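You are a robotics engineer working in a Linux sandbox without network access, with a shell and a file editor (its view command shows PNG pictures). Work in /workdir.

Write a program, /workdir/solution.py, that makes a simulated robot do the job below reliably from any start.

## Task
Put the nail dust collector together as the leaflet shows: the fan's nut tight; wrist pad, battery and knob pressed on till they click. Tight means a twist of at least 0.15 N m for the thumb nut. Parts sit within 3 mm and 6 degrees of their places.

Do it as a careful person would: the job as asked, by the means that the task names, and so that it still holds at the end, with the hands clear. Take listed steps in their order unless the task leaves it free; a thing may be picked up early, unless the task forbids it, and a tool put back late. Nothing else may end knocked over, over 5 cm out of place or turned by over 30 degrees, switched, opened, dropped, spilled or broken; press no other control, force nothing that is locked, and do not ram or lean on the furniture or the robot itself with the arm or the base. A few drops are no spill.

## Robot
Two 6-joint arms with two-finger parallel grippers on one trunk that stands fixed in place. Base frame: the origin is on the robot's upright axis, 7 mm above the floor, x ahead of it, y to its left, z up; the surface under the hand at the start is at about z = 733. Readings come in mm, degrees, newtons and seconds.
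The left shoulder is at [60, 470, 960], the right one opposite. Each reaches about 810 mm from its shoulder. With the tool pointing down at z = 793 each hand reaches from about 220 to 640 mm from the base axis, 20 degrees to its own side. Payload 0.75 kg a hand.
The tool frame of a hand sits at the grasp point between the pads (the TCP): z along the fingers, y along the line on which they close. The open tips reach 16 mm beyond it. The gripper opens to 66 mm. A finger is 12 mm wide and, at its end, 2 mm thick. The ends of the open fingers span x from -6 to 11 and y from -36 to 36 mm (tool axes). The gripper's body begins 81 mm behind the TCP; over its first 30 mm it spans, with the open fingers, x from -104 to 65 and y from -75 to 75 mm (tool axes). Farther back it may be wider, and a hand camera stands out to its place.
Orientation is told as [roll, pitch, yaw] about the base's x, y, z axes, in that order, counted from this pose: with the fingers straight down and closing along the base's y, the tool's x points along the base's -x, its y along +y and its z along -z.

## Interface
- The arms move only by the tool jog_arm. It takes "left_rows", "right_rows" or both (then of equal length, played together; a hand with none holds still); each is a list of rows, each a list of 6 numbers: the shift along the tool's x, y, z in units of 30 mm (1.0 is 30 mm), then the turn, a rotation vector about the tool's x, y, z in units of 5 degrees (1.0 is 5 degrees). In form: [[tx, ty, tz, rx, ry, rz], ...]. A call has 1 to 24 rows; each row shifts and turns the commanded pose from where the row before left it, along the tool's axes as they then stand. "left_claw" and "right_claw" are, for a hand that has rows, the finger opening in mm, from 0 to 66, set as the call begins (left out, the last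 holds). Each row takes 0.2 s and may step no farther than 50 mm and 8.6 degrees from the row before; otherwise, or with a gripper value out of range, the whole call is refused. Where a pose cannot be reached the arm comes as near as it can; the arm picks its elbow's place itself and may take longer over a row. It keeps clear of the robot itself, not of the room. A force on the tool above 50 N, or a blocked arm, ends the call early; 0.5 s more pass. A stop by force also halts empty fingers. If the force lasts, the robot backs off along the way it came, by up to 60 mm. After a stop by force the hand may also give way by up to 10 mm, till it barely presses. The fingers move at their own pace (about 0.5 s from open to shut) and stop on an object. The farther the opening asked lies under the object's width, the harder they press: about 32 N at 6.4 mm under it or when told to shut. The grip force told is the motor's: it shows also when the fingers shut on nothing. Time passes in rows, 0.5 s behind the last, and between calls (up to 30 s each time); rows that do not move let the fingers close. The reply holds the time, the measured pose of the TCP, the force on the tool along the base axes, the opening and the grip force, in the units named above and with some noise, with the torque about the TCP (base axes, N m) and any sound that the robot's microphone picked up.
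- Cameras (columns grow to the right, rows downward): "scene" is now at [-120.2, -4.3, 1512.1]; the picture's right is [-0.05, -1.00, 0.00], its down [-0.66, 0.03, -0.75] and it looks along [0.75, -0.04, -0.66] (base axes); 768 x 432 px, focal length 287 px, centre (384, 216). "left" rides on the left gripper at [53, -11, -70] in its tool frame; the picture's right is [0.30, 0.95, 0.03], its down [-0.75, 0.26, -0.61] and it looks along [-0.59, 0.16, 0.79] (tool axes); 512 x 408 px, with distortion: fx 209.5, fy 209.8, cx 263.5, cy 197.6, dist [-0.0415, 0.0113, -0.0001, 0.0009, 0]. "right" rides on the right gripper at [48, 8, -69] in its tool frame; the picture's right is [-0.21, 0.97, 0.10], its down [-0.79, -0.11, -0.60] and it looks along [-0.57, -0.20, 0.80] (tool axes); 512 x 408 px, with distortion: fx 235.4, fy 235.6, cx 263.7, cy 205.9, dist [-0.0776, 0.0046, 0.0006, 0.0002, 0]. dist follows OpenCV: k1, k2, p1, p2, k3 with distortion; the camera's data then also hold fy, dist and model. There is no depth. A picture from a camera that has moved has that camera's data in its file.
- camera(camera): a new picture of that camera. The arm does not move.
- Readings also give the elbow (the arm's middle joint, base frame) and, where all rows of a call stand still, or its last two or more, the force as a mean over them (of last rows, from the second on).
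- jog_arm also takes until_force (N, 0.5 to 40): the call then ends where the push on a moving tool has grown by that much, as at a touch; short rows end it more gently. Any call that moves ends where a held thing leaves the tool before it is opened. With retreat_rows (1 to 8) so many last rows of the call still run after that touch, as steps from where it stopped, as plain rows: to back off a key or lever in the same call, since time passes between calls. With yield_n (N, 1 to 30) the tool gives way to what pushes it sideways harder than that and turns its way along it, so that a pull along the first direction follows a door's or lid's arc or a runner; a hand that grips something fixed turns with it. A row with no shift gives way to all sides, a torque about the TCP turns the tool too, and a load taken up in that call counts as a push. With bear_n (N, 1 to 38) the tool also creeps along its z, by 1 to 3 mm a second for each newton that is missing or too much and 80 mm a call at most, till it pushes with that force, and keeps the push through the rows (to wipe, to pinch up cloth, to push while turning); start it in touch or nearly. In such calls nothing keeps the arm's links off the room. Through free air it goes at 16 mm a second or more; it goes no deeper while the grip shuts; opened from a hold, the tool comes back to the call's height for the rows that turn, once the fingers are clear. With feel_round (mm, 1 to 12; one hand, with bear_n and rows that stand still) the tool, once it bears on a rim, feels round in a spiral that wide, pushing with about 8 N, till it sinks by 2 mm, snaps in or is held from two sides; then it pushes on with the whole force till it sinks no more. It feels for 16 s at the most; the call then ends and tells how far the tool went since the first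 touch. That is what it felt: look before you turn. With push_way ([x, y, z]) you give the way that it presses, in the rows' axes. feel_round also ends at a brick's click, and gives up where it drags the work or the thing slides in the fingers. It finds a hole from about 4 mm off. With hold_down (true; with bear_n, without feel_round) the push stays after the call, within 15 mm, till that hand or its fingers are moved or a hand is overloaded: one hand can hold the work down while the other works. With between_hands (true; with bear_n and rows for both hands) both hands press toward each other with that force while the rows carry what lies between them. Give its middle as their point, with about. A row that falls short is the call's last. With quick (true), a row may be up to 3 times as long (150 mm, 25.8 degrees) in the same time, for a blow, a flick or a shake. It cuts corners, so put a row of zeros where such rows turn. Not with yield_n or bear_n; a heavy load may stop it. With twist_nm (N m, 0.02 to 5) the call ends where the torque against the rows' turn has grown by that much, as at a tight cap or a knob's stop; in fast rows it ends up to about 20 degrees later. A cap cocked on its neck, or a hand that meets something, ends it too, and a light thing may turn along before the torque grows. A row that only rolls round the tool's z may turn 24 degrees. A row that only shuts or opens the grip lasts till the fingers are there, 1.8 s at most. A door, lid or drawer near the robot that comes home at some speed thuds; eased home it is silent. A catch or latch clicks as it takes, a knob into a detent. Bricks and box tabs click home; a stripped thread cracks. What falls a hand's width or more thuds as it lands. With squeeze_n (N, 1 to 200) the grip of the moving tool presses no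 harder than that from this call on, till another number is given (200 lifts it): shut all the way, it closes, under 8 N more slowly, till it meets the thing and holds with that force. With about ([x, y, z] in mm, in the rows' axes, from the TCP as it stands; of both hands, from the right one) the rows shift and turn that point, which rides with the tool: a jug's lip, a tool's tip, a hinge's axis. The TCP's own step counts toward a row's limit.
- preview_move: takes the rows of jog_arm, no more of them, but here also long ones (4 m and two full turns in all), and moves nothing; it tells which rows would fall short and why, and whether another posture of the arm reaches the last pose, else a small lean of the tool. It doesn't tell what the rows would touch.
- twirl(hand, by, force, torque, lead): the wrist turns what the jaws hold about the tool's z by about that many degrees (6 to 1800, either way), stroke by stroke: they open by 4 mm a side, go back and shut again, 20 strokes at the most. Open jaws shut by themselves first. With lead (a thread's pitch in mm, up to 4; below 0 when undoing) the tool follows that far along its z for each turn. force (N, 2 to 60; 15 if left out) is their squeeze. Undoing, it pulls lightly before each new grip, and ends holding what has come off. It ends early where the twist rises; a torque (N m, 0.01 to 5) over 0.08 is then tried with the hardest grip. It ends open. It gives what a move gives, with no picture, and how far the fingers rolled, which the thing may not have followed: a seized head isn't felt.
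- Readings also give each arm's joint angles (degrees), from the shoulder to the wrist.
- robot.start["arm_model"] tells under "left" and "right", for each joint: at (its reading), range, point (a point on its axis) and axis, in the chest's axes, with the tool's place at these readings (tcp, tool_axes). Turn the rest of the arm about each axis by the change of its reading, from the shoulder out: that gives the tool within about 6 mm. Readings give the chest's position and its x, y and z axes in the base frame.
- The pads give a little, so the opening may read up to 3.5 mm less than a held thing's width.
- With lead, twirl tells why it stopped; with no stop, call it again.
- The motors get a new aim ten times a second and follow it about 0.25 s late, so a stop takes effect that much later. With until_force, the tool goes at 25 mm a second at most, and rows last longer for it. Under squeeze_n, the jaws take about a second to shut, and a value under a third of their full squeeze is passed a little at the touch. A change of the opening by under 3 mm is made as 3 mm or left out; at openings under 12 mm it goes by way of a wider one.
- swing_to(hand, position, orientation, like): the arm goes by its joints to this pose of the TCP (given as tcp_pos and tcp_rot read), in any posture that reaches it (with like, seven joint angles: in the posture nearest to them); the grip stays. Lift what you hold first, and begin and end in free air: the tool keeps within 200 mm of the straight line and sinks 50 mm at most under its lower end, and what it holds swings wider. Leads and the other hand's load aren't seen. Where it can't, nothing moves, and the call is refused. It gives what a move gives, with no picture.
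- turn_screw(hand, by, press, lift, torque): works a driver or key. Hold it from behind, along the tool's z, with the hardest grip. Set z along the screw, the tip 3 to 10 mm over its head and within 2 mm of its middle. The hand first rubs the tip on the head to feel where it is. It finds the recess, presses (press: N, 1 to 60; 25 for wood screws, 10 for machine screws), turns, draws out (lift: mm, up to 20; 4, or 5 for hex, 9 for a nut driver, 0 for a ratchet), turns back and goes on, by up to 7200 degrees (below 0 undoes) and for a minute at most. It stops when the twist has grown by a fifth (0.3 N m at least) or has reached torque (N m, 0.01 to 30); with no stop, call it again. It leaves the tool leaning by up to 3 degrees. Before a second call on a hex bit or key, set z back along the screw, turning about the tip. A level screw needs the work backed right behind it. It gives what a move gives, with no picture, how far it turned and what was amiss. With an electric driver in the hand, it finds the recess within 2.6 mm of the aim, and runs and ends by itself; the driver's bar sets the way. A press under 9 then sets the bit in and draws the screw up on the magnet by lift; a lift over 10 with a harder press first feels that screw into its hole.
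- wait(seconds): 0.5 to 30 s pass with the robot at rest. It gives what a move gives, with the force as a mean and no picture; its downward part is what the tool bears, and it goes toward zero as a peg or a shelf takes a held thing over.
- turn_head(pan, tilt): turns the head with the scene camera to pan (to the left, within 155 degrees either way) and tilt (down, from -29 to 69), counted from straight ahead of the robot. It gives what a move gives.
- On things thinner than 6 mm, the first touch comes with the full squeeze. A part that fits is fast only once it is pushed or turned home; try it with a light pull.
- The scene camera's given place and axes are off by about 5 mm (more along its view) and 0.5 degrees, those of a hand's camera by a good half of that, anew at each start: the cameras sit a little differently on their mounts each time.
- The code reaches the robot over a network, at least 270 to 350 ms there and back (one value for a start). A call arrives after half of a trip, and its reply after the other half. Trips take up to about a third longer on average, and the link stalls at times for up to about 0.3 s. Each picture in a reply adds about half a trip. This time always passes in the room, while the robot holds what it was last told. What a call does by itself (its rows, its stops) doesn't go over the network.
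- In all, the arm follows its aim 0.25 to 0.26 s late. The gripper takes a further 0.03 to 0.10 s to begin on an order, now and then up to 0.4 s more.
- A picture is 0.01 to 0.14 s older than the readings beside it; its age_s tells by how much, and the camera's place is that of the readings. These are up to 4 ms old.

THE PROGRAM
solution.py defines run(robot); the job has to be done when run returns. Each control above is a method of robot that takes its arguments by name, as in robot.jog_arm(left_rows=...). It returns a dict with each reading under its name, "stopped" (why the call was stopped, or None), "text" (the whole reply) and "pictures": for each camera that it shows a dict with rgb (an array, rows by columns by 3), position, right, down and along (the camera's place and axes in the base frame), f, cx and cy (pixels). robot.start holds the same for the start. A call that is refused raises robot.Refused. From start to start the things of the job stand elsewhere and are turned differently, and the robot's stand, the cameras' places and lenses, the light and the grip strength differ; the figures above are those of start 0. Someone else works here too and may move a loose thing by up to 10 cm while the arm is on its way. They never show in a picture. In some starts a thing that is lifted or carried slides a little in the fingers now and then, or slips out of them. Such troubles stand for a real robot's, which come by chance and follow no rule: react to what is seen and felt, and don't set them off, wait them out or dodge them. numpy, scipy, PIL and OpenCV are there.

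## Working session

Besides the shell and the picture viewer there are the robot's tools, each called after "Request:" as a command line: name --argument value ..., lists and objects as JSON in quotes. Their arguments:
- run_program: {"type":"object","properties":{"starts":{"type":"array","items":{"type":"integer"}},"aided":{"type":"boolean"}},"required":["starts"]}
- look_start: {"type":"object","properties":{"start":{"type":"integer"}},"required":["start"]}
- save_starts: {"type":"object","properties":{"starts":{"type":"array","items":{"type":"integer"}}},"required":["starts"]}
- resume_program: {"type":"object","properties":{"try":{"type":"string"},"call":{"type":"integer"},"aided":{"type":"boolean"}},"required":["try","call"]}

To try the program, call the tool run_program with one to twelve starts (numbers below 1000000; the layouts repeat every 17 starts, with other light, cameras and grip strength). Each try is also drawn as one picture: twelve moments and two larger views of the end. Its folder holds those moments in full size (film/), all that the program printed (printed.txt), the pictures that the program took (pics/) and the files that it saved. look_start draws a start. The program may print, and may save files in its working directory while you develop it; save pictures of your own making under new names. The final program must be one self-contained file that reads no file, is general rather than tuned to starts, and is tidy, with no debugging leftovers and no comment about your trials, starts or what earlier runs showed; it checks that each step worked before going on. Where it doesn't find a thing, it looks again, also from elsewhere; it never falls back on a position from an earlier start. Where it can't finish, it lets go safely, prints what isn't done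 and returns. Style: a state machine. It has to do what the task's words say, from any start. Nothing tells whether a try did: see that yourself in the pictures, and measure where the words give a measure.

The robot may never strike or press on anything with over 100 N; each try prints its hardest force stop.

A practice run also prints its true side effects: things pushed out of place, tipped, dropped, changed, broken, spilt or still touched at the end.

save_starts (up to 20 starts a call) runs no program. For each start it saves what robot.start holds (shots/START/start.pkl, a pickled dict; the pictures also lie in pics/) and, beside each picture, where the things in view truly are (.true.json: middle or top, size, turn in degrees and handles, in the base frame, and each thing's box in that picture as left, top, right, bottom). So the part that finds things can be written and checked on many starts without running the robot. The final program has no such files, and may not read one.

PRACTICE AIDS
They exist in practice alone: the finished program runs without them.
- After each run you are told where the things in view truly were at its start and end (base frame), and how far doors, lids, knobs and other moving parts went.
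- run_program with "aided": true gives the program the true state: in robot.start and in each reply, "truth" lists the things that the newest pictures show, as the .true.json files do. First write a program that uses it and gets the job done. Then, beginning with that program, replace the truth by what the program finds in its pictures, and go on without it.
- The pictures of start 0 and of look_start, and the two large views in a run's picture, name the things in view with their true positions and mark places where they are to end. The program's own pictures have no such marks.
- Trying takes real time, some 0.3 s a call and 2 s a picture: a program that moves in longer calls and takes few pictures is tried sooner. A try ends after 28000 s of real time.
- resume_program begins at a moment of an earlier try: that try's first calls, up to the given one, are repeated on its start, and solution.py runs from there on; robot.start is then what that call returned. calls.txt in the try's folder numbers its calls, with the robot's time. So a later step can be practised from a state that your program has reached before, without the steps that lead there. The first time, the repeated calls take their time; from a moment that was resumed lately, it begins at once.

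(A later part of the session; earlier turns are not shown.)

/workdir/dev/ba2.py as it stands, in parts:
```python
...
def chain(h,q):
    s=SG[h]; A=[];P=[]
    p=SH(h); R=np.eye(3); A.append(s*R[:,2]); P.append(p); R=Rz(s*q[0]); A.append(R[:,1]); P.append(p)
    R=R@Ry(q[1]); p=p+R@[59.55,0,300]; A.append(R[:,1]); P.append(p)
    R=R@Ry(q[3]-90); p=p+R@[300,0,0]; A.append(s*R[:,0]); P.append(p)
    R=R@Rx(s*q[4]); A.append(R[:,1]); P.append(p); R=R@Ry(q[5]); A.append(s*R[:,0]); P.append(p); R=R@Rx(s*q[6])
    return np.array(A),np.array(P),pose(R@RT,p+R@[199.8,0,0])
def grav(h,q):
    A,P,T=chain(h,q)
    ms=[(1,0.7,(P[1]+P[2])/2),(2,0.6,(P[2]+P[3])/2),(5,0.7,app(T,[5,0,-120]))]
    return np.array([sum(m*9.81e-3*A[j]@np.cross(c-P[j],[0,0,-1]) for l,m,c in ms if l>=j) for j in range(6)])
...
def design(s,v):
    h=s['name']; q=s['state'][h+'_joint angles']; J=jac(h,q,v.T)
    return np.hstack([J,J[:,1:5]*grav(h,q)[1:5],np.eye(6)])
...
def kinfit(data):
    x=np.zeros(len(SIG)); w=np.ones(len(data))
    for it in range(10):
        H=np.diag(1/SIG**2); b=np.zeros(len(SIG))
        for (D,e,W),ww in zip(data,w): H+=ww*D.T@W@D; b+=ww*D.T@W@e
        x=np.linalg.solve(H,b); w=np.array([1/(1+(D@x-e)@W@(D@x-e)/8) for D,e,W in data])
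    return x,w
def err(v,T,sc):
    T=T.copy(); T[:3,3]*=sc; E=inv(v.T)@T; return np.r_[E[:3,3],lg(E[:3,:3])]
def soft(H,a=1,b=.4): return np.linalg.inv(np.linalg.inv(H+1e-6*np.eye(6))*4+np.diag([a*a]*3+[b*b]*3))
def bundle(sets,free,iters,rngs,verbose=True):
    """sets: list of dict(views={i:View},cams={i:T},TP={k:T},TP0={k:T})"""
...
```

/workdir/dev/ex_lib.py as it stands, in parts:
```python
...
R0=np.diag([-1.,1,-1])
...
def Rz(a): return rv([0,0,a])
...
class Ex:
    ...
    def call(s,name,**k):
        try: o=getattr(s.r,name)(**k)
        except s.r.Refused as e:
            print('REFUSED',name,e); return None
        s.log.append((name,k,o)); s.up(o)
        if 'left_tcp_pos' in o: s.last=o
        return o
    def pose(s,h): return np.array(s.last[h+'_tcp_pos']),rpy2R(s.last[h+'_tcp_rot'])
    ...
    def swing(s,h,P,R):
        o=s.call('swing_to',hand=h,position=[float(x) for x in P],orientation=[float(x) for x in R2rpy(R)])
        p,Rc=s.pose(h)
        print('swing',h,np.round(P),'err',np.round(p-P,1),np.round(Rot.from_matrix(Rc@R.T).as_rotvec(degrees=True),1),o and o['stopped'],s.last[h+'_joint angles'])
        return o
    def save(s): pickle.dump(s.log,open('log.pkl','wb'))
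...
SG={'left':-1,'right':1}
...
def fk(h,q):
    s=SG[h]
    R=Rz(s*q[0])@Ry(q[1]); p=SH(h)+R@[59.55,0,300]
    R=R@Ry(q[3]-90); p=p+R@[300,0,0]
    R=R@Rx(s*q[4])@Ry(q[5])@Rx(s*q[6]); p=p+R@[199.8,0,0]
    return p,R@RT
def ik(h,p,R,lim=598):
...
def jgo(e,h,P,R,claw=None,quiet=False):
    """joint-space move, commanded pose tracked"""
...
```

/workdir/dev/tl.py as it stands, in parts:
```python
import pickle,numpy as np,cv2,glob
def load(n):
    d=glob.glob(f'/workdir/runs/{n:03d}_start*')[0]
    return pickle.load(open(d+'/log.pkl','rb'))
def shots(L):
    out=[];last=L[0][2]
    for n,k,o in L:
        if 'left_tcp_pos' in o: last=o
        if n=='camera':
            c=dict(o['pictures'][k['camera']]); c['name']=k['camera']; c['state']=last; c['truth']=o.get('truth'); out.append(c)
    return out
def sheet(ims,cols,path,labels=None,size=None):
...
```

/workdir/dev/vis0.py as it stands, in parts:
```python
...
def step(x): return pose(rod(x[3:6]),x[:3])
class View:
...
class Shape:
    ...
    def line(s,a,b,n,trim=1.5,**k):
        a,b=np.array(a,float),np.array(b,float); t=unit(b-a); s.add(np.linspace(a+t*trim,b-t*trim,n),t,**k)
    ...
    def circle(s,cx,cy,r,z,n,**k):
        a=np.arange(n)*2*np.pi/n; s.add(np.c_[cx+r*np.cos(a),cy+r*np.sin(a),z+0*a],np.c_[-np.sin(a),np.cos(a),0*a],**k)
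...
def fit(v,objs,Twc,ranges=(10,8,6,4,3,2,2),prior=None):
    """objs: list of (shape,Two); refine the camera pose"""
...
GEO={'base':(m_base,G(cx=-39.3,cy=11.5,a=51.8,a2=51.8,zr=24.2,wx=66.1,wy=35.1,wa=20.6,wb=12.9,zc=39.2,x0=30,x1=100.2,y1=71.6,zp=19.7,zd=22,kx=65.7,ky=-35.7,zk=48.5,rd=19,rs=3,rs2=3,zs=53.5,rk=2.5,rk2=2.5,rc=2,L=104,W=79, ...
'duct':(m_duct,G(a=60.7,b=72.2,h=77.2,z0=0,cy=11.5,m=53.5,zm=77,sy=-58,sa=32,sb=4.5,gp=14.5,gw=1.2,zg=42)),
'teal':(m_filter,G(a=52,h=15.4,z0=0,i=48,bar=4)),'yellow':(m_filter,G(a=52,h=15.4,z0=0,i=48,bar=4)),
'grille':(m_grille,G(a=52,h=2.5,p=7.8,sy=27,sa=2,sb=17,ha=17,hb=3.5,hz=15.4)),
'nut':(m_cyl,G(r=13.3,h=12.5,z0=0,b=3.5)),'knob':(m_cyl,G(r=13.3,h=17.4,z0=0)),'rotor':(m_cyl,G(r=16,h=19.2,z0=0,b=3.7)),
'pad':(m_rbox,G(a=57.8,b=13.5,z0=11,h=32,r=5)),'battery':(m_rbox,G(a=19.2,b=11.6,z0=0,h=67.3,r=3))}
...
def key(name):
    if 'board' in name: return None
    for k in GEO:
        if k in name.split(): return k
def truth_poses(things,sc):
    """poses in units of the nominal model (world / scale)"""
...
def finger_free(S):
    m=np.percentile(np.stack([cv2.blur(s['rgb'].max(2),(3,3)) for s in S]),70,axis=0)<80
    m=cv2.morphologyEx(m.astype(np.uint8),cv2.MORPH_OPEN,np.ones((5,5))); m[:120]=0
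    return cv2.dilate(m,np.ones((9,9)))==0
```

Request:
run_program --starts '[3,10,13]' --aided true

```text
start 3: the program ran to its end; ended at 432 s after 246 calls; force stops 0; side effects: none; picture: runs/004_start3/film.png
truly, at the start (base frame, mm): dust collector base middle [443.0, -115.0, 770.0], turned 3.0 degrees; black fan rotor middle [472.0, 108.0, 759.0], turned 43.0 degrees; white fan duct middle [520.0, 298.0, 787.0], turned -117.0 degrees; teal carbon filter middle [411.0, -445.0, 757.0], turned 9.0 degrees; yellow pleated filter middle [517.0, -273.0, 757.0], turned 98.0 degrees; metal grille middle [407.0, -315.0, 757.0], turned -174.0 degrees; thumb nut middle [318.0, 83.0, 756.0], turned -83.0 degrees; pink wrist pad middle [569.0, -411.0, 767.0], turned 100.0 degrees; blue battery pack middle [351.0, 178.0, 761.0], turned -177.0 degrees; black speed knob middle [512.0, -436.0, 758.0], turned 179.0 degrees; duct board middle [392.0, 202.0, 751.0], turned -86.0 degrees; filter board middle [462.0, -363.0, 753.0], turned -81.0 degrees; leaflet middle [715.0, -21.0, 877.0], turned -84.0 degrees
truly, at the end (base frame, mm): dust collector base middle [379.0, -97.0, 770.0], turned 5.0 degrees; black fan rotor middle [472.0, 108.0, 759.0], turned 43.0 degrees; white fan duct middle [507.0, 274.0, 787.0], turned -104.0 degrees; teal carbon filter middle [411.0, -445.0, 757.0], turned 9.0 degrees; yellow pleated filter middle [517.0, -273.0, 757.0], turned 98.0 degrees; metal grille middle [407.0, -315.0, 757.0], turned -174.0 degrees; thumb nut middle [318.0, 83.0, 756.0], turned -83.0 degrees; pink wrist pad middle [569.0, -411.0, 767.0], turned 100.0 degrees; blue battery pack middle [351.0, 178.0, 761.0], turned -177.0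 degrees; black speed knob middle [512.0, -436.0, 758.0], turned 179.0 degrees; filter board middle [462.0, -363.0, 753.0], turned -81.0 degrees; duct board middle [392.0, 202.0, 751.0], turned -86.0 degrees
[]

start 10: the program ran to its end; ended at 438 s after 246 calls; force stops 0; side effects: none; picture: runs/004_start10/film.png
truly, at the start (base frame, mm): dust collector base middle [500.0, -65.0, 765.0], turned 86.0 degrees; black fan rotor middle [572.0, 149.0, 754.0], turned 71.0 degrees; white fan duct middle [561.0, 340.0, 783.0], turned 131.0 degrees; teal carbon filter middle [468.0, -423.0, 752.0], turned 8.0 degrees; yellow pleated filter middle [387.0, -298.0, 752.0], turned 102.0 degrees; metal grille middle [569.0, -249.0, 752.0], turned 10.0 degrees; thumb nut middle [475.0, 138.0, 751.0], turned -101.0 degrees; pink wrist pad middle [677.0, -404.0, 760.0], turned -68.0 degrees; blue battery pack middle [400.0, 267.0, 756.0], turned -83.0 degrees; black speed knob middle [593.0, -421.0, 753.0], turned -51.0 degrees; duct board middle [517.0, 214.0, 746.0], turned -88.0 degrees
truly, at the end (base frame, mm): dust collector base middle [503.0, -80.0, 765.0], turned 89.0 degrees; black fan rotor middle [572.0, 149.0, 754.0], turned 71.0 degrees; white fan duct middle [561.0, 340.0, 783.0], turned 131.0 degrees; teal carbon filter middle [468.0, -423.0, 752.0], turned 8.0 degrees; yellow pleated filter middle [386.0, -285.0, 752.0], turned 98.0 degrees; metal grille middle [569.0, -249.0, 752.0], turned 10.0 degrees; thumb nut middle [475.0, 138.0, 751.0], turned -101.0 degrees; pink wrist pad middle [677.0, -404.0, 760.0], turned -68.0 degrees; blue battery pack middle [400.0, 267.0, 756.0], turned -83.0 degrees; black speed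 knob middle [593.0, -421.0, 753.0], turned -51.0 degrees; filter board middle [522.0, -336.0, 748.0], turned -78.0 degrees; duct board middle [517.0, 214.0, 746.0], turned -88.0 degrees
[]

start 13: the program ran to its end; ended at 435 s after 246 calls; force stops 0; side effects: none; picture: runs/004_start13/film.png
truly, at the start (base frame, mm): dust collector base middle [416.0, -9.0, 769.0], turned 179.0 degrees; black fan rotor middle [539.0, 185.0, 758.0], turned 82.0 degrees; white fan duct middle [462.0, 372.0, 787.0], turned -76.0 degrees; teal carbon filter middle [387.0, -208.0, 756.0], turned 84.0 degrees; yellow pleated filter middle [401.0, -375.0, 756.0], turned 89.0 degrees; metal grille middle [529.0, -226.0, 756.0], turned 96.0 degrees; thumb nut middle [267.0, 64.0, 749.0], turned -80.0 degrees; pink wrist pad middle [520.0, -387.0, 765.0], turned -139.0 degrees; blue battery pack middle [309.0, 349.0, 760.0], turned 123.0 degrees; black speed knob middle [607.0, -313.0, 755.0], turned 115.0 degrees; duct board middle [408.0, 269.0, 749.0], turned -86.0 degrees; filter board middle [453.0, -291.0, 751.0], turned -88.0 degrees; leaflet middle [713.0, -16.0, 875.0], turned -86.0 degrees
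truly, at the end (base frame, mm): dust collector base middle [416.0, -9.0, 769.0], turned 179.0 degrees; black fan rotor middle [539.0, 185.0, 758.0], turned 82.0 degrees; white fan duct middle [457.0, 362.0, 787.0], turned -68.0 degrees; teal carbon filter middle [387.0, -208.0, 756.0], turned 84.0 degrees; yellow pleated filter middle [421.0, -472.0, 753.0], turned 90.0 degrees; metal grille middle [529.0, -226.0, 756.0], turned 96.0 degrees; thumb nut middle [267.0, 64.0, 749.0], turned -80.0 degrees; pink wrist pad middle [524.0, -389.0, 765.0], turned -131.0 degrees; blue battery pack middle [309.0, 349.0, 760.0], turned 123.0 degrees; black speed knob middle [607.0, -313.0, 755.0], turned 115.0 degrees; duct board middle [408.0, 269.0, 749.0], turned -86.0 degrees; filter board middle [453.0, -291.0, 751.0], turned -88.0 degrees
[]
```

```bash
ls /workdir/runs; df -h /workdir | tail -1
```

```text
002_start0
003_start7
004_start10
004_start13
004_start3
/dev/vda        252G  1.7G   80G   3% /
```

```bash
cd /workdir/dev; sed -i "s/^def load(n):/def load(n,s='*'):/; s/_start\*')\[0\]/_start{s}')[0]/" tl.py; cat > an4.py <<'EOF'
from vis0 import *
for st in (3,10,13):
    L=load(4,st); T={}; last=None
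    for j,(n,k,o) in enumerate(L):
        for t in o.get('truth') or []:
            c=np.array(t['centre'])
            if t['name'] in T and np.linalg.norm(c-T[t['name']])>1.5:
                print(st,j,n,t['name'],T[t['name']],c,'tcp before',prev['left_tcp_pos'],prev['right_tcp_pos'],'now',last['left_tcp_pos'],last['right_tcp_pos'],last['time'])
            T[t['name']]=c
        if 'time' in o: prev=last; last=o
L=load(4,10)
for n,k,o in L:
    if o.get('small') and o['cmd'][0]=='left':
        h,P,R=o['cmd']; print(P.round(0),(o[h+'_tcp_pos']-P).round(1),np.delete(o[h+'_joint angles']-ik(h,P,R),2).round(1),o[h+'_wrist_force'])
EOF
python3 an4.py
```

```text
3 4 jog_arm dust collector base [ 443. -115.  770.] [387. -99. 770.] tcp before [300.1, 450.0, 1048.8] [326.1, -138.5, 989.1] now [300.1, 450.0, 1048.7] [304.1, -448.4, 1048.5] 6.7
3 5 camera dust collector base [387. -99. 770.] [379. -97. 770.] tcp before [300.1, 450.0, 1048.7] [304.1, -448.4, 1048.5] now [433.2, -74.0, 835.2] [304.1, -448.5, 1048.4] 12.2
3 52 jog_arm white fan duct [520. 298. 787.] [507. 274. 787.] tcp before [500.8, 289.6, 850.1] [303.8, -448.5, 1048.3] now [498.9, 288.0, 849.0] [303.8, -448.5, 1048.3] 124.5
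10 159 jog_arm dust collector base [500. -65. 765.] [503. -80. 765.] tcp before [301.7, 449.8, 1049.0] [514.5, -88.7, 863.7] now [301.7, 449.8, 1049.0] [480.1, -37.8, 831.2] 307.0
10 176 jog_arm yellow pleated filter [ 387. -298.  752.] [ 386. -285.  752.] tcp before [301.7, 449.8, 1049.0] [449.5, -405.5, 813.2] now [301.7, 449.8, 1049.0] [461.1, -439.3, 805.1] 344.2
13 52 jog_arm white fan duct [462. 372. 787.] [457. 362. 787.] tcp before [444.4, 361.2, 865.5] [300.7, -451.1, 1046.4] now [444.5, 358.4, 865.6] [300.7, -451.1, 1046.4] 126.1
13 176 jog_arm yellow pleated filter [ 401. -375.  756.] [ 417. -468.  756.] tcp before [304.3, 450.8, 1047.9] [360.9, -201.0, 818.2] now [304.3, 450.8, 1047.9] [389.1, -221.1, 811.1] 343.4
13 176 jog_arm pink wrist pad [ 520. -387.  765.] [ 523. -389.  765.] tcp before [304.3, 450.8, 1047.9] [360.9, -201.0, 818.2] now [304.3, 450.8, 1047.9] [389.1, -221.1, 811.1] 343.4
13 178 jog_arm yellow pleated filter [ 417. -468.  756.] [ 421. -472.  753.] tcp before [304.3, 450.8, 1047.9] [389.1, -221.1, 811.1] now [304.3, 450.8, 1047.9] [401.3, -388.4, 797.5] 346.2
[575. 331. 896.] [-3.7 -3.5  1. ] [ 0.3 -0.7  1.   0.6 -0.4  0.4] [-6.5, 1.4, -0.4]
[577. 331. 896.] [-4.3 -3.2  1.4] [ 0.2 -0.9  1.2  0.6 -0.3  0.5] [-6.3, 2.8, -0.8]
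[579. 331. 896.] [-3.2 -3.2  1. ] [ 0.2 -0.6  0.9  0.6 -0.2  0.4] [-6.4, 1.8, -0.2]
[582. 331. 896.] [-3.6 -3.4  1. ] [ 0.2 -0.7  1.   0.6 -0.3  0.4] [-6.4, 1.9, -0.1]
[585. 331. 896.] [-3.1 -3.7  0. ] [ 0.2 -0.4  0.8  0.6 -0.3  0.4] [-7.5, 1.4, -0.7]
[589. 331. 896.] [-2.3 -2.8  0.5] [ 0.1 -0.5  0.8  0.6 -0.3  0.4] [-8.7, 1.3, -0.2]
[587. 331. 896.] [-0.4 -2.8  0.5] [ 0.1  0.  -0.1  0.6  0.1  0.3] [1.3, -1.0, 1.7]
[585. 331. 896.] [-0.5 -2.4 -2.7] [ 0.   0.5 -0.4  0.6  0.2  0.3] [4.3, -1.7, 1.9]
[583. 331. 896.] [-1.1 -1.8 -7.4] [-0.   1.  -0.3  0.6  0.3  0.2] [5.7, -1.2, 0.2]
[581. 331. 896.] [ -0.8  -1.2 -10.9] [-0.1  1.4 -0.4  0.6  0.3  0.2] [5.8, -1.7, 0.7]
[579. 331. 896.] [ -1.   -0.6 -14.6] [-0.1  1.8 -0.6  0.6  0.4  0.1] [7.3, -1.7, 0.1]
[577. 331. 896.] [ -1.7  -0.1 -16.8] [-0.2  2.  -0.4  0.6  0.3 -0. ] [7.8, -1.8, -0.8]
[575. 331. 896.] [ -1.4  -0.2 -17.5] [-0.1  2.2 -0.5  0.6  0.3 -0.1] [8.3, -2.7, -0.8]
[573. 331. 896.] [ -2.4   0.1 -17. ] [-0.2  1.9 -0.1  0.6  0.1 -0.2] [8.2, -1.6, 0.0]
[570. 331. 896.] [ -2.7  -0.9 -16.9] [-0.1  1.8 -0.   0.6  0.1 -0.2] [7.9, -1.7, -0.2]
[567. 331. 896.] [ -2.4  -0.3 -16.8] [-0.2  1.8 -0.   0.6  0.1 -0.3] [7.7, -1.9, -0.5]
[570. 331. 896.] [ -5.4  -0.4 -16.9] [-0.1  1.2  1.2  0.6 -0.5 -0.2] [-1.8, 0.5, -2.4]
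[573. 331. 896.] [-4.  -1.6 -9.3] [ 0.   0.6  0.8  0.6 -0.3 -0.2] [-4.2, 0.1, -2.4]
[573. 333. 896.] [-3.4 -2.4 -8.9] [ 0.1  0.7  0.5  0.6 -0.1 -0.1] [-3.4, 0.3, -0.9]
[573. 335. 896.] [-3.1 -3.  -8.7] [ 0.2  0.8  0.3  0.6  0.  -0.1] [1.0, 0.4, -1.1]
[573. 337. 896.] [-2.6 -3.3 -8.9] [ 0.1  0.9  0.1  0.6  0.1 -0.1] [0.1, -0.3, -0.7]
[573. 340. 896.] [-2.  -3.4 -8.7] [ 0.1  1.1 -0.3  0.6  0.3 -0. ] [4.8, -2.3, 0.1]
[573. 343. 896.] [ -2.   -3.4 -10. ] [ 0.2  1.3 -0.4  0.6  0.3 -0.1] [5.7, -0.7, 1.2]
[573. 347. 896.] [ -2.2  -3.3 -12. ] [ 0.2  1.5 -0.3  0.6  0.3 -0.2] [6.4, -1.9, 0.0]
[573. 345. 896.] [ -2.2  -1.3 -12. ] [-0.   1.4 -0.1  0.6  0.2 -0.4] [4.9, -0.7, -0.4]
[573. 343. 896.] [ -2.1   0.7 -12. ] [-0.2  1.3  0.1  0.6  0.1 -0.6] [1.1, 0.3, -0.3]
[573. 341. 896.] [ -2.5   1.  -12.2] [-0.3  1.2  0.3  0.6 -0.  -0.6] [2.4, -1.3, -1.0]
[573. 339. 896.] [ -2.6   1.5 -11.9] [-0.3  1.   0.5  0.6 -0.1 -0.6] [-3.9, 0.7, -1.9]
[573. 337. 896.] [ -3.    1.8 -11.6] [-0.4  0.9  0.7  0.6 -0.2 -0.6] [-1.5, 0.5, -1.5]
[573. 335. 896.] [ -3.6   1.1 -11.3] [-0.3  0.8  0.8  0.6 -0.2 -0.5] [-3.8, 2.5, -1.6]
[573. 333. 896.] [ -3.4   0.3 -10.1] [-0.2  0.7  0.7  0.6 -0.2 -0.5] [-3.6, 1.5, -2.0]
[573. 331. 896.] [-3.4  0.9 -9.7] [-0.2  0.6  0.8  0.6 -0.3 -0.6] [-4.5, 1.7, -1.5]
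[573. 328. 896.] [-2.   0.2 -5.7] [-0.2  0.4  0.4  0.6 -0.  -0.6] [-4.9, 2.1, -1.0]
[573. 325. 896.] [-1.9  0.7 -4.7] [-0.3  0.2  0.5  0.6 -0.1 -0.6] [-6.6, 1.3, -1.8]
[573. 328. 896.] [-1.8 -2.4 -4.5] [ 0.1  0.4  0.2  0.6  0.1 -0.3] [-3.5, 0.9, -1.0]
[573. 331. 896.] [-1.4 -3.6 -4.4] [ 0.2  0.6 -0.2  0.6  0.2 -0.2] [1.3, -1.1, 1.4]
[573. 331. 900.] [-2.1 -3.  -8.5] [ 0.1  0.7  0.3  0.6 -0.2 -0.2] [-0.8, -0.4, -0.6]
[573. 331. 904.] [ -3.3  -1.9 -12.4] [ 0.1  1.   0.7  0.6 -0.4 -0.3] [-2.3, 0.7, -1.8]
[573. 331. 908.] [ -4.1  -1.5 -15.4] [ 0.   1.2  0.9  0.6 -0.4 -0.3] [-3.0, 0.3, -2.0]
[573. 331. 914.] [ -4.   -1.1 -17.2] [ 0.   1.4  0.8  0.6 -0.4 -0.3] [-2.0, 0.6, -3.5]
[573. 331. 920.] [ -4.2  -1.1 -19.4] [ 0.   1.6  0.8  0.6 -0.3 -0.3] [-1.0, 0.4, -1.4]
[573. 331. 928.] [ -4.4  -1.1 -21.5] [ 0.   1.7  1.   0.6 -0.4 -0.3] [-2.1, 0.0, -3.3]
[573. 331. 924.] [ -4.1  -1.1 -17.4] [ 0.   1.6  0.4  0.6  0.2 -0.3] [1.9, -1.0, -1.1]
[573. 331. 920.] [ -2.3  -1.8 -13.7] [ 0.   1.5 -0.   0.6  0.2 -0.3] [5.7, -2.7, 0.6]
[573. 331. 916.] [ -1.6  -1.6 -11.1] [ 0.   1.4 -0.3  0.6  0.3 -0.3] [5.2, -1.6, 0.2]
[573. 331. 912.] [ -1.5  -1.9 -10.2] [ 0.   1.1 -0.2  0.6  0.2 -0.3] [7.3, -1.7, 0.6]
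[573. 331. 908.] [-1.1 -2.  -7.5] [ 0.   1.  -0.4  0.6  0.4 -0.3] [5.6, -1.5, 0.8]
[573. 331. 904.] [-1.9 -1.8 -7.8] [ 0.   0.8  0.   0.6  0.1 -0.3] [4.7, -1.7, 1.4]
[573. 331. 900.] [-1.2 -1.8 -5.2] [ 0.   0.6 -0.1  0.6  0.1 -0.3] [4.1, -1.0, 1.3]
[573. 331. 896.] [-1.2 -1.8 -3.9] [ 0.   0.5  0.   0.6  0.1 -0.3] [4.3, -0.7, 1.6]
[573. 331. 890.] [ 0.4 -2.3  0.8] [ 0.   0.1 -0.3  0.6  0.2 -0.3] [3.1, -1.1, 1.6]
[573. 331. 884.] [ 0.8 -2.4  4.2] [ 0.  -0.2 -0.4  0.6  0.4 -0.3] [1.4, -0.5, 1.1]
[573. 331. 890.] [-0.4 -2.1 -1.5] [ 0.   0.1  0.1  0.6 -0.2 -0.3] [-2.2, 1.1, -0.2]
[573. 331. 896.] [-2.9 -1.5 -6.7] [ 0.   0.5  0.5  0.6 -0.1 -0.3] [-4.4, 1.9, -1.3]
```

```bash
cd /workdir/dev; cat >> tl.py <<'EOF'
def plots(items,cols,path,size=(420,300)):
    """items: (title, [(x,y,colour),...])"""
    ims=[]
    for title,series in items:
        w,h=size; im=np.full((h,w,3),255,np.uint8)
        X=np.concatenate([s[0] for s in series]); Y=np.concatenate([s[1] for s in series]); x0,x1,y0,y1=X.min(),X.max()+1e-9,Y.min(),Y.max()+1e-9
        f=lambda x,y:(int(40+(x-x0)/(x1-x0)*(w-50)),int(h-22-(y-y0)/(y1-y0)*(h-45)))
        for t in np.linspace(0,1,5):
            x,y=x0+t*(x1-x0),y0+t*(y1-y0); cv2.line(im,f(x,y0),f(x,y1),(225,)*3); cv2.line(im,f(x0,y),f(x1,y),(225,)*3)
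            cv2.putText(im,f'{x:.3g}',(f(x,y0)[0]-18,h-6),0,.36,(0,0,0)); cv2.putText(im,f'{y:.2f}',(0,f(x0,y)[1]+4),0,.36,(0,0,0))
        for x,y,c in series:
            for a,b in zip(x,y): cv2.circle(im,f(a,b),2,c,-1)
        ims.append(im)
    sheet(ims,cols,path,[i[0] for i in items])
EOF
cat > an5.py <<'EOF'
from ba2 import *
rows=[]
for r,st in ((4,3),(4,10),(4,13),(3,7)):
    L=load(r,st); prev={}
    for n,k,o in L:
        if 'cmd' in o:
            h,P,R=o['cmd']; q=np.array(o[h+'_joint angles']); A,Pj,T=chain(h,q); F=np.array(o[h+'_wrist_force']); M=np.array(o[h+'_moment'])
            tau=np.array([A[j]@(np.cross(T[:3,3]-Pj[j],F)/1000+M) for j in range(6)])
            if h in prev: rows.append((np.delete(q-ik(h,P,R),2),tau,grav(h,q),np.delete(q-prev[h],2),np.ones(6)*o.get('small',0),np.ones(6)*st))
            prev[h]=q
E,Tau,Gr,Dq,Sm,St=np.array(rows).transpose(1,0,2)
it=[]
for j in range(6):
    c=np.linalg.lstsq(np.c_[E[:,j],Gr[:,j],np.ones(len(E))],Tau[:,j],rcond=None)[0]; print(j,c.round(3))
    it.append((f'tau vs e {j}',[(E[:,j],Tau[:,j],(0,0,200))]))
for j in range(6):
    it.append((f'e vs grav {j}',[(Gr[m,j if j else 1],E[m,j],c) for m,c in (((Dq[:,j]>.15)&(Sm[:,j]==0),(255,0,0)),((Dq[:,j]<-.15)&(Sm[:,j]==0),(0,0,255)),((Dq[:,j]>.15)&(Sm[:,j]>0),(255,170,0)),((Dq[:,j]<-.15)&(Sm[:,j]>0),(0,200,200)))]))
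plots(it,6,'a.png',(330,300))
EOF
python3 an5.py
```

```text
0 [0.18 0.   0.  ]
1 [-0.03  0.04  0.02]
2 [ 1.24  1.08 -2.85]
3 [ 0.01  0.04 -0.  ]
4 [-0.61  1.34  0.01]
5 [0.01 0.88 0.01]
```

View /workdir/pics/a.png

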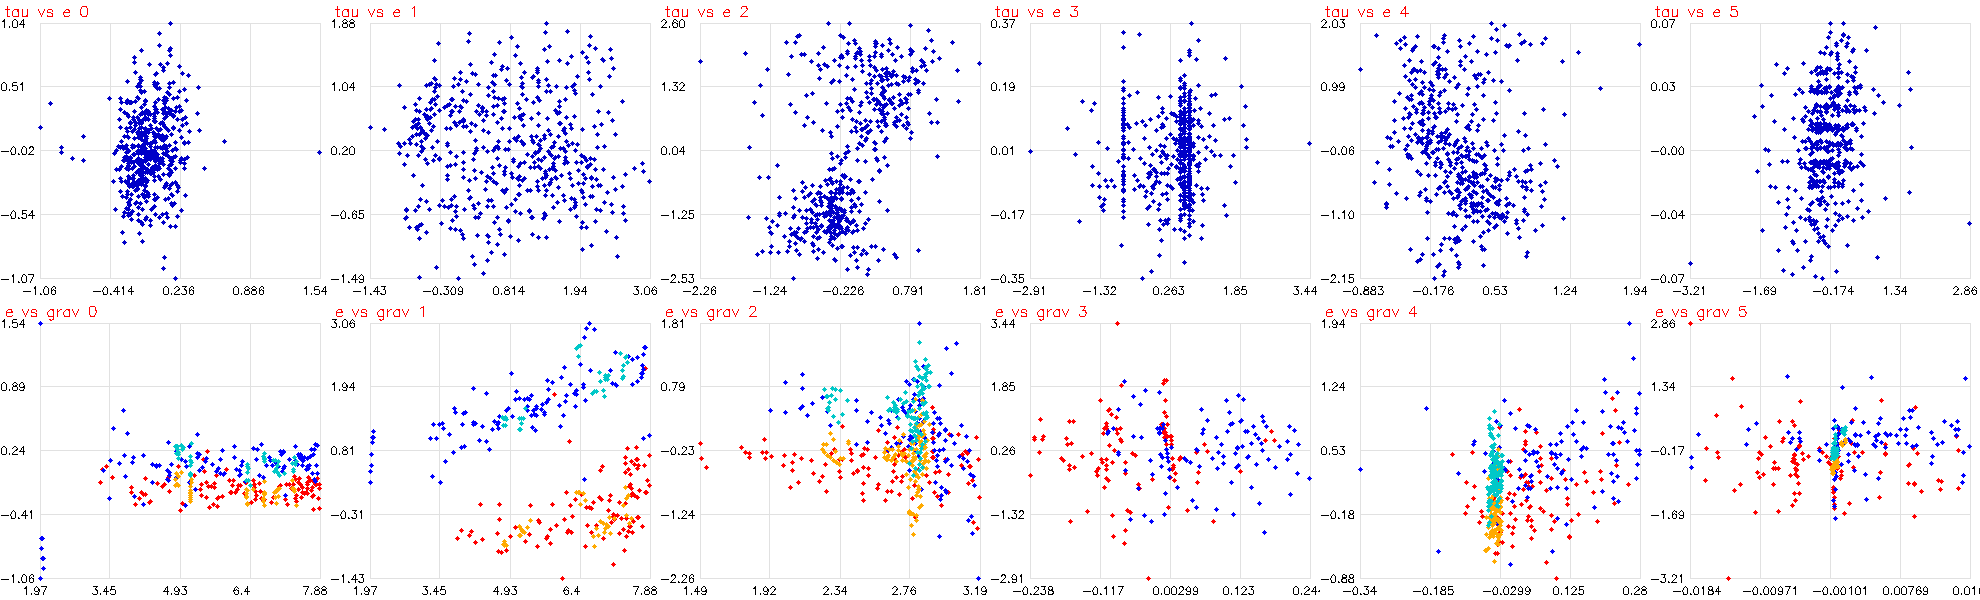

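```bash
cd /workdir/dev; cat > ex4.py <<'EOF'
def extra(o):
    return [l for l in o['text'].split('\n') if not l.startswith(('left_','right_','chest','head','time')) and 'allow' not in l]
def run(robot):
    e=Ex(robot); np.set_printoptions(precision=2,suppress=True)
    for h in SG: e.swing(h,np.array([300,-450*SG[h],1050.]),R0)
    e.cmd={h:(np.array([300,-450*SG[h],1050.]),R0) for h in SG}
    o=e.call('preview_move',left_rows=[[0]*6]); print({k:v for k,v in o.items() if k!='truth'})
    o=e.call('preview_move',left_rows=[[-30,0,0,0,0,0],[0,10,0,0,0,0]]); print({k:v for k,v in o.items() if k!='truth'})
    h='left'
    P=np.array([330,20,800.]); R=Rz(-40)@R0
    jgo(e,h,P,R,claw=0); q0=ik(h,P,R)
    for j,amp in ((0,.1),(1,.3),(3,.15),(4,.1),(5,.1),(6,.1)):
        out=[]
        for d in [2,4,6,7,8,9,7,5,3,1,-1,-3,-4,-5,-6,0]:
            q=q0.copy(); q[j]+=d*amp*(-1 if j==1 else 1); o=jgo(e,h,*fk(h,q),quiet=True); o['joint']=j
            out.append((q[j]-q0[j],ik(h,*e.pose(h))[j]-q0[j]))
        print(j,np.array(out).T, np.array(o[h+'_joint angles'])-q0)
    o=e.call('wait',seconds=5); print('wait',o[h+'_tcp_pos'],o[h+'_wrist_force'],extra(o))
    def show(n,o): print(n,o['time'],o[h+'_tcp_pos'],o[h+'_tcp_rot'],o[h+'_wrist_force'],o[h+'_moment'],o['stopped'],extra(o))
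    z=[[0]*6]
    show('touch',e.call('jog_arm',left_rows=[[0,0,.15,0,0,0]]*24,until_force=5))
    show('still',e.call('jog_arm',left_rows=z*3))
    for i in range(8): show('push',e.call('jog_arm',left_rows=[[0,0,1/6,0,0,0]]*2+z*3))
    for i in range(3): show('up',e.call('jog_arm',left_rows=[[0,0,-1/3,0,0,0]]*3+z*3))
    show('bear',e.call('jog_arm',left_rows=z*20,bear_n=30))
    show('still',e.call('jog_arm',left_rows=z*3))
    for i in range(4): show('up',e.call('jog_arm',left_rows=[[0,0,-1/3,0,0,0]]*1+z*3))
    e.save()
EOF
cat ex_lib.py ex4.py > ../solution.py
```

```text
(no output)
```

Request:
run_program --starts '[0]' --aided true

```text
start 0: the program ran to its end; ended at 169 s after 121 calls; force stops 2, the hardest at 54 N; side effects: none; picture: runs/005_start0/film.png
truly, at the start (base frame, mm): dust collector base middle [526.0, 29.0, 759.0], turned -168.0 degrees; black fan rotor middle [584.0, 183.0, 748.0], turned -47.0 degrees; white fan duct middle [508.0, 364.0, 777.0], turned 47.0 degrees; teal carbon filter middle [477.0, -335.0, 746.0], turned 8.0 degrees; yellow pleated filter middle [435.0, -205.0, 746.0], turned 104.0 degrees; metal grille middle [615.0, -144.0, 746.0], turned 116.0 degrees; thumb nut middle [403.0, 164.0, 739.0], turned -66.0 degrees; pink wrist pad middle [627.0, -289.0, 756.0], turned -76.0 degrees; blue battery pack middle [389.0, 451.0, 750.0], turned -170.0 degrees; black speed knob middle [690.0, -240.0, 741.0], turned -60.0 degrees; duct board middle [499.0, 330.0, 740.0], turned -103.0 degrees
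truly, at the end (base frame, mm): dust collector base middle [526.0, 29.0, 759.0], turned -168.0 degrees; black fan rotor middle [584.0, 183.0, 748.0], turned -47.0 degrees; white fan duct middle [508.0, 364.0, 777.0], turned 47.0 degrees; teal carbon filter middle [477.0, -335.0, 746.0], turned 8.0 degrees; yellow pleated filter middle [435.0, -205.0, 746.0], turned 104.0 degrees; metal grille middle [615.0, -144.0, 746.0], turned 116.0 degrees; thumb nut middle [403.0, 164.0, 739.0], turned -66.0 degrees; pink wrist pad middle [627.0, -289.0, 756.0], turned -76.0 degrees; blue battery pack middle [389.0, 451.0, 750.0], turned -170.0 degrees; black speed knob middle [690.0, -240.0, 741.0], turned -60.0 degrees; filter board middle [514.0, -249.0, 742.0], turned -76.0 degrees; duct board middle [499.0, 330.0, 740.0], turned -103.0 degrees
 143.7 [329.0, 20.0, 746.7] [0.6, 0.3, -40.2] [-1.4, 0.8, 0.1] [-0.14, -0.07, 0.01] stopped in row 3 (left hand): the force on the tool passed its limit at 54 N (the readings are from after the stop); the commanded pose is now the measured one ['stops so far: 1, the hardest at 54 N', 'stopped in row 3 (left hand): the force on the tool passed its limit at 54 N (the readings are from after the stop); the commanded pose is now the measured one']
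push 145.5 [329.5, 19.2, 746.7] [0.5, 0.0, -40.3] [-2.0, 3.0, 6.6] [0.23, 0.09, 0.0] None ['stops so far: 1, the hardest at 54 N']
push 147.3 [329.6, 18.8, 746.6] [0.4, -0.1, -40.3] [-9.2, 13.9, 20.9] [0.43, 0.3, -0.01] None ['stops so far: 1, the hardest at 54 N']
push 149.2 [329.6, 18.3, 746.7] [0.3, -0.1, -40.3] [-15.2, 23.7, 33.0] [0.65, 0.47, -0.04] None ['stops so far: 1, the hardest at 54 N']
push 150.4 [329.7, 18.9, 746.5] [0.4, -0.1, -40.3] [0.2, 0.9, 8.0] [0.14, 0.11, 0.04] stopped in row 3 (left hand): the force on the tool passed its limit at 53 N (the readings are from after the stop); the commanded pose is now the measured one ['stops so far: 2, the hardest at 54 N', 'stopped in row 3 (left hand): the force on the tool passed its limit at 53 N (the readings are from after the stop); the commanded pose is now the measured one']
up 152.4 [328.1, 21.8, 763.6] [0.7, 0.7, -40.3] [2.0, -4.3, -2.5] [-0.1, -0.1, -0.03] None ['stops so far: 2, the hardest at 54 N']
up 154.4 [326.8, 24.1, 790.7] [0.9, 1.3, -40.2] [-0.5, 0.9, -3.6] [-0.12, -0.09, -0.02] None ['stops so far: 2, the hardest at 54 N']
up 156.4 [327.1, 24.2, 819.7] [0.9, 1.4, -40.2] [-0.8, 1.6, -2.6] [-0.1, -0.07, 0.0] None ['stops so far: 2, the hardest at 54 N']
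bear 161.2 [331.8, 15.9, 765.3] [0.0, -1.1, -40.3] [-1.0, -0.4, 1.7] [0.12, 0.07, -0.01] None ['stops so far: 2, the hardest at 54 N']
still 162.7 [331.7, 16.0, 765.3] [0.0, -1.1, -40.3] [1.1, -0.8, 1.1] [0.12, 0.1, -0.02] None ['stops so far: 2, the hardest at 54 N']
up 164.4 [330.9, 17.5, 765.5] [0.2, -0.7, -40.3] [1.8, -2.2, -0.9] [-0.09, -0.1, 0.01] None ['stops so far: 2, the hardest at 54 N']
up 166.0 [328.3, 21.1, 765.3] [0.6, 0.6, -40.3] [2.4, -1.8, -2.0] [-0.13, -0.07, 0.01] None ['stops so far: 2, the hardest at 54 N']
up 167.6 [327.5, 23.1, 771.2] [0.8, 1.1, -40.3] [1.0, -1.6, -1.4] [-0.08, -0.1, -0.01] None ['stops so far: 2, the hardest at 54 N']
up 169.2 [327.3, 23.0, 781.3] [0.8, 1.0, -40.3] [1.4, -1.3, -2.5] [-0.11, -0.09, -0.02] None ['stops so far: 2, the hardest at 54 N']
```

```bash
cd /workdir; head -c 6000 runs/005_start0/printed.txt | cut -c1-700 | head -48
```

```text
swing left [ 300.  450. 1050.] err [ 1.8 -1.2 -4.1] [ 0.2  1.5 -0. ] None [5.1, -20.9, 0.0, 114.0, -0.1, 88.5, 5.0]
swing right [ 300. -450. 1050.] err [ 1.4  1.4 -5. ] [-0.1  1.4  0.2] None [5.1, -21.1, 0.0, 114.2, 0.0, 88.3, 4.8]
{'stopped': None, 'text': 'every row is in reach', 'every row is in reach': '', 'pictures': {}}
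{'stopped': None, 'text': 'left hand would fall short: row 1, 2 (row 1: the arm is stretched; short by 609.0 mm and 0.0 degrees; no clear posture reaches the last pose from here)', 'left hand would fall short': 'row 1, 2 (row 1: the arm is stretched; short by 609.0 mm and 0.0 degrees; no clear posture reaches the last pose from here)', 'pictures': {}}
go left [330.  20. 800.] err [-1.8  7.1 -7.5] dq [-0.2  0.3  0.   0.9  0.1  0.2 -0.4] None F [-1.9, 5.0, 1.3]
0 [[ 0.2   0.4   0.6   0.7   0.8   0.9   0.7   0.5   0.3   0.1  -0.1  -0.3
  -0.4  -0.5  -0.6   0.  ]
 [-0.09  0.3   0.46  0.59  0.62  0.79  0.79  0.72  0.54  0.36  0.2  -0.03
  -0.17 -0.3  -0.3  -0.11]] [-0.14  0.44  0.    0.58 -0.1   0.09 -0.04]
1 [[-0.6  -1.2  -1.8  -2.1  -2.4  -2.7  -2.1  -1.5  -0.9  -0.3   0.3   0.9
   1.2   1.5   1.8   0.  ]
 [ 0.43  0.41  0.45  0.43  0.27  0.3   0.22  0.29  0.27  0.25  0.37  1.34
   1.53  1.79  2.4   2.39]] [-0.04  2.44  0.    0.28 -0.    0.29 -0.14]
3 [[ 0.3   0.6   0.9   1.05  1.2   1.35  1.05  0.75  0.45  0.15 -0.15 -0.45
  -0.6  -0.75 -0.9   0.  ]
 [ 0.35  0.8   0.82  0.75  1.31  1.33  1.33  1.35  0.81  0.46  0.51 -0.05
  -0.12 -0.46 -0.53 -0.07]] [-0.04  2.44  0.   -0.12  0.1   0.19 -0.24]
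4 [[ 0.2   0.4   0.6   0.7   0.8   0.9   0.7   0.5   0.3   0.1  -0.1  -0.3
  -0.4  -0.5  -0.6   0.  ]
 [ 0.09  0.02  0.63  0.63  0.63  0.63  0.63  0.53  0.53  0.53  0.02 -0.08
  -0.08 -0.08 -0.08 -0.08]] [-0.04  2.44  0.    0.18 -0.1  -0.01 -0.14]
5 [[ 0.2   0.4   0.6   0.7   0.8   0.9   0.7   0.5   0.3   0.1  -0.1  -0.3
  -0.4  -0.5  -0.6   0.  ]
 [-0.07  0.18  0.16  0.16  0.9   0.9   0.9   0.9   0.66  0.66  0.4   0.31
   0.31 -0.46 -0.46 -0.17]] [-0.04  2.44  0.    0.18 -0.   -0.11 -0.24]
6 [[ 0.2   0.4   0.6   0.7   0.8   0.9   0.7   0.5   0.3   0.1  -0.1  -0.3
  -0.4  -0.5  -0.6   0.  ]
 [-0.23  0.12  0.12  0.12  0.69  0.69  0.79  0.79  0.21  0.21 -0.18 -0.18
  -0.58 -0.58 -0.58  0.  ]] [-0.04  2.44  0.    0.18 -0.1   0.19 -0.14]
wait [325.9, 27.9, 777.2] [0.2, -0.1, -2.3] []
touch 135.5 [329.2, 21.9, 746.5] [0.5, 0.7, -40.0] [-0.3, -0.5, 7.2] [-0.09, -0.03, 0.01] stopped in row 14 (left hand): the force on the tool changed by as much as was asked; the commanded pose now lies on the row's line, as far along as the tool got ["stopped in row 14 (left hand): the force on the tool changed by as much as was asked; the commanded pose now lies on the row's line, as far along as the tool got"]
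still 136.9 [329.2, 21.9, 746.5] [0.5, 0.7, -40.0] [-0.4, -0.1, 5.8] [-0.09, -0.01, -0.02] None []
push 138.8 [329.3, 21.8, 746.6] [0.5, 0.7, -40.0] [-5.9, 7.5, 7.8] [0.16, 0.09, 0.03] None []
push 140.6 [329.4, 21.6, 746.5] [0.5, 0.6, -40.0] [-9.8, 17.2, 21.4] [0.27, 0.2, 0.0] None []
push 142.4 [329.6, 21.5, 746.5] [0.5, 0.5, -40.0] [-15.7, 26.3, 33.7] [0.49, 0.33, 0.01] None []
push 143.7 [329.0, 20.0, 746.7] [0.6, 0.3, -40.2] [-1.4, 0.8, 0.1] [-0.14, -0.07, 0.01] stopped in row 3 (left hand): the force on the tool passed its limit at 54 N (the readings are from after the stop); the commanded pose is now the measured one ['stops so far: 1, the hardest at 54 N', 'stopped in row 3 (left hand): the force on the tool passed its limit at 54 N (the readings are from after the stop); the commanded pose is now the measured one']
push 145.5 [329.5, 19.2, 746.7] [0.5, 0.0, -40.3] [-2.0, 3.0, 6.6] [0.23, 0.09, 0.0] None ['stops so far: 1, the hardest at 54 N']
push 147.3 [329.6, 18.8, 746.6] [0.4, -0.1, -40.3] [-9.2, 13.9, 20.9] [0.43, 0.3, -0.01] None ['stops so far: 1, the hardest at 54 N']
push 149.2 [329.6, 18.3, 746.7] [0.3, -0.1, -40.3] [-15.2, 23.7, 33.0] [0.65, 0.47, -0.04] None ['stops so far: 1, the hardest at 54 N']
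push 150.4 [329.7, 18.9, 746.5] [0.4, -0.1, -40.3] [0.2, 0.9, 8.0] [0.14, 0.11, 0.04] stopped in row 3 (left hand): the force on the tool passed its limit at 53 N (the readings are from after the stop); the commanded pose is now the measured one ['stops so far: 2, the hardest at 54 N', 'stopped in row 3 (left hand): the force on the tool passed its limit at 53 N (the readings are from after the stop); the commanded pose is now the measured one']
up 152.4 [328.1, 21.8, 763.6] [0.7, 0.7, -40.3] [2.0, -4.3, -2.5] [-0.1, -0.1, -0.03] None ['stops so far: 2, the hardest at 54 N']
up 154.4 [326.8, 24.1, 790.7] [0.9, 1.3, -40.2] [-0.5, 0.9, -3.6] [-0.12, -0.09, -0.02] None ['stops so far: 2, the hardest at 54 N']
up 156.4 [327.1, 24.2, 819.7] [0.9, 1.4, -40.2] [-0.8, 1.6, -2.6] [-0.1, -0.07, 0.0] None ['stops so far: 2, the hardest at 54 N']
bear 161.2 [331.8, 15.9, 765.3] [0.0, -1.1, -40.3] [-1.0, -0.4, 1.7] [0.12, 0.07, -0.01] None ['stops so far: 2, the hardest at 54 N']
still 162.7 [331.7, 16.0, 765.3] [0.0, -1.1, -40.3] [1.1, -0.8, 1.1] [0.12, 0.1, -0.02] None ['stops so far: 2, the hardest at 54 N']
up 164.4 [330.9, 17.5, 765.5] [0.2, -0.7, -40.3] [1.8, -2.2, -0.9] [-0.09, -0.1, 0.01] None ['stops so far: 2, the hardest at 54 N']
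up 166.0 [328.3, 21.1, 765.3] [0.6, 0.6, -40.3] [2.4, -1.8, -2.0] [-0.13, -0.07, 0.01] None ['stops so far: 2, the hardest at 54 N']
up 167.6 [327.5, 23.1, 771.2] [0.8, 1.1, -40.3] [1.0, -1.6, -1.4] [-0.08, -0.1, -0.01] None ['stops so far: 2, the hardest at 54 N']
```

```bash
cd /workdir/dev; cat > ba3.py <<'EOF'
from ba2 import *
D7,geo=pickle.load(open('ba3.pkl','rb'))
for k in geo: GEO[k][1].update(geo[k])
SHP={k:f(g) for k,(f,g) in GEO.items()}
sets=[]
for run,st,sc in ((3,7,200.7),(4,3,202.3),(4,10,205.2),(4,13,212.9)):
    sc/=208; S=shots(load(run,st)); free={h:finger_free([s for s in S if s['name']==h]) for h in SG}
    V={}; TPs={}; cur={}; tl={}
    for i,s in enumerate(S):
        cur={**cur,**{t['name']:t for t in s['truth'] if 'yaw' in t and key(t['name'])}}
        if s['name']!='scene':
            V[i]=View(s); V[i].free=free[s['name']]; TPs[i]=truth_poses([t for t in cur.values() if t['tilt']==0 or 'battery' in t['name']],sc)
    cams={}
    for h in SG:
        I=[i for i in V if S[i]['name']==h]; x=np.zeros(16); x[[1,2,4]]=-1,1,-1.5; good={}
        for rnd in range(3):
            for i in I:
                if rnd==0 and len(good)>=6: break
                if i in good and rnd<2: continue
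                objs=[(SHP[k],T) for k,T in TPs[i].items() if k in('base','duct','teal','yellow','grille') and np.linalg.norm(T[:3,3]*sc-V[i].T[:3,3])<380]
                if not objs: continue
                T=V[i].T@step(design(S[i],V[i])@x); T[:3,3]/=sc; good.pop(i,0)
                for d in ([(0,0),(3,0),(-3,0),(0,3),(0,-3)] if rnd==0 else [(0,0)]):
                    r=fit(V[i],objs,T@step([0,0,0,*d,0]),(10,8,6,4,3,2) if rnd==0 else (5,3,2))
                    if r[2]>.68 and r[1]>200: good[i]=r; break
            x,w=kinfit([(design(S[i],V[i]),err(V[i],r[0],sc),soft(r[3])) for i,r in good.items()])
        print(st,h,len(good),len(I),x,np.median(w)); cams.update({i:r[0] for i,r in good.items()})
    groups={}
    for i in cams: groups.setdefault(str([TPs[i][k].round(1) for k in sorted(TPs[i])]),[]).append(i)
    for I in groups.values(): sets.append(dict(st=st,sc=sc,views={i:V[i] for i in I},cams={i:cams[i] for i in I},TP=dict(TPs[I[0]]),TP0=dict(TPs[I[0]]),tilted=('battery',)))
fix=dict(base='L zs a2',duct='h',teal='h',yellow='h',grille='hz')
bundle(sets,{k:[a for a in GEO[k][1] if a not in fix[k].split()] for k in fix},0,(3,2,2,2,2))
pickle.dump((sets,{k:dict(g) for k,(f,g) in GEO.items()}),open('ba4.pkl','wb'))
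EOF
time python3 ba3.py
```

```text
7 left 15 28 [ 0.68 -1.64  0.98 -0.26 -2.4   1.06  0.1   0.13  0.35 -0.62  4.74  0.21 -3.36 -0.02  0.19  0.01] 0.7207461878444527
7 right 17 34 [-0.39 -0.98  0.77  1.85 -1.33 -0.11  0.04  0.07  0.39 -0.03 -0.19  1.86  2.94  0.34 -0.13 -0.11] 0.8792305457603536
3 left 32 33 [ 0.42 -1.95  0.81 -0.99 -0.56  0.93  0.23 -0.07  0.57 -0.43 -0.19 -1.56 -1.67  0.07  0.09  0.01] 0.8283075434180567
3 right 31 33 [ 0.84 -1.17  1.19 -1.08 -3.17  1.91  0.05  0.25  0.19 -0.8   0.15 -2.14 -3.44 -0.07  0.04  0.11] 0.8482540719582178
10 left 25 33 [ 0.01 -1.62  1.03  1.49 -3.78  0.27 -0.01  0.72  0.24 -1.24  0.81 -1.91  0.61  0.15  0.22  0.11] 0.7025337822680742
10 right 32 33 [ 0.38 -1.11  0.26 -0.36 -2.16 -3.76  0.01  0.52  0.57 -0.99 -2.11 -4.41  5.21  0.    0.2   0.  ] 0.7343460490140716
13 left 31 33 [ 1.68  0.15  1.01 -4.41  0.02  2.14  0.06 -0.57 -0.13 -0.64 -0.4   1.76  1.46 -0.07  0.02 -0.07] 0.836159219683502
13 right 28 33 [ 0.34 -1.61  0.77  0.7  -3.43  2.89 -0.01  0.68  0.69 -1.24  0.59 -0.96 -6.96  0.2   0.14  0.24] 0.7758105052679496
{'base.console': 0.87, 'base.disc': 0.89, 'base.pin': 0.81, 'base.plate': 0.73, 'base.rim': 0.94, 'base.shaft': 0.78, 'base.tip': 0.83, 'base.well': 0.96, 'battery.': 0.66, 'duct.foot': 0.91, 'duct.grid': 0.93, 'duct.mouth': 0.83, 'duct.outer': 0.92, 'duct.post': 0.57, 'duct.slot': 0.54, 'grille.handle': 0.72, 'grille.outer': 1.0, 'grille.slots': 0.99, 'knob.flank': 1.0, 'knob.foot': 0.93, 'knob.top': 0.53, 'nut.bore': 0.72, 'nut.flank': 0.33, 'nut.foot': 0.62, 'nut.top': 0.91, 'pad.': 0.72, 'teal.foot': 0.64, 'teal.inner': 0.98, 'teal.outer': 0.96, 'yellow.foot': 0.77, 'yellow.inner': 0.83, 'yellow.outer': 0.96}
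base cx=-38.5, cy=11.5, a=51.8, a2=51.8, zr=22.5, wx=65.5, wy=34.6, wa=20.5, wb=12.8, zc=40.4, x0=29.7, x1=100.2, y1=72.4, zp=17.1, zd=21.8, kx=65.4, ky=-34.7, zk=49.5, rd=19.8, rs=2.9, rs2=3.8, zs=53.5, rk=2.8, rk2=2.8, rc=3.8, L=104.0, W=78.2, z0=-2.8, rp=3.6
duct a=60.6, b=72.1, h=77.2, z0=1.2, cy=11.6, m=52.5, zm=77.3, sy=-57.4, sa=30.6, sb=4.9, gp=14.4, gw=1.3, zg=44.0
teal a=52.1, h=15.4, z0=1.9, i=48.0, bar=3.7
yellow a=52.1, h=15.4, z0=1.7, i=48.1, bar=3.7
grille a=52.2, h=4.6, p=7.7, sy=27.0, sa=1.9, sb=18.1, ha=17.0, hb=2.9, hz=15.4
real	1m8.093s
user	1m6.431s
sys	0m1.765s
```

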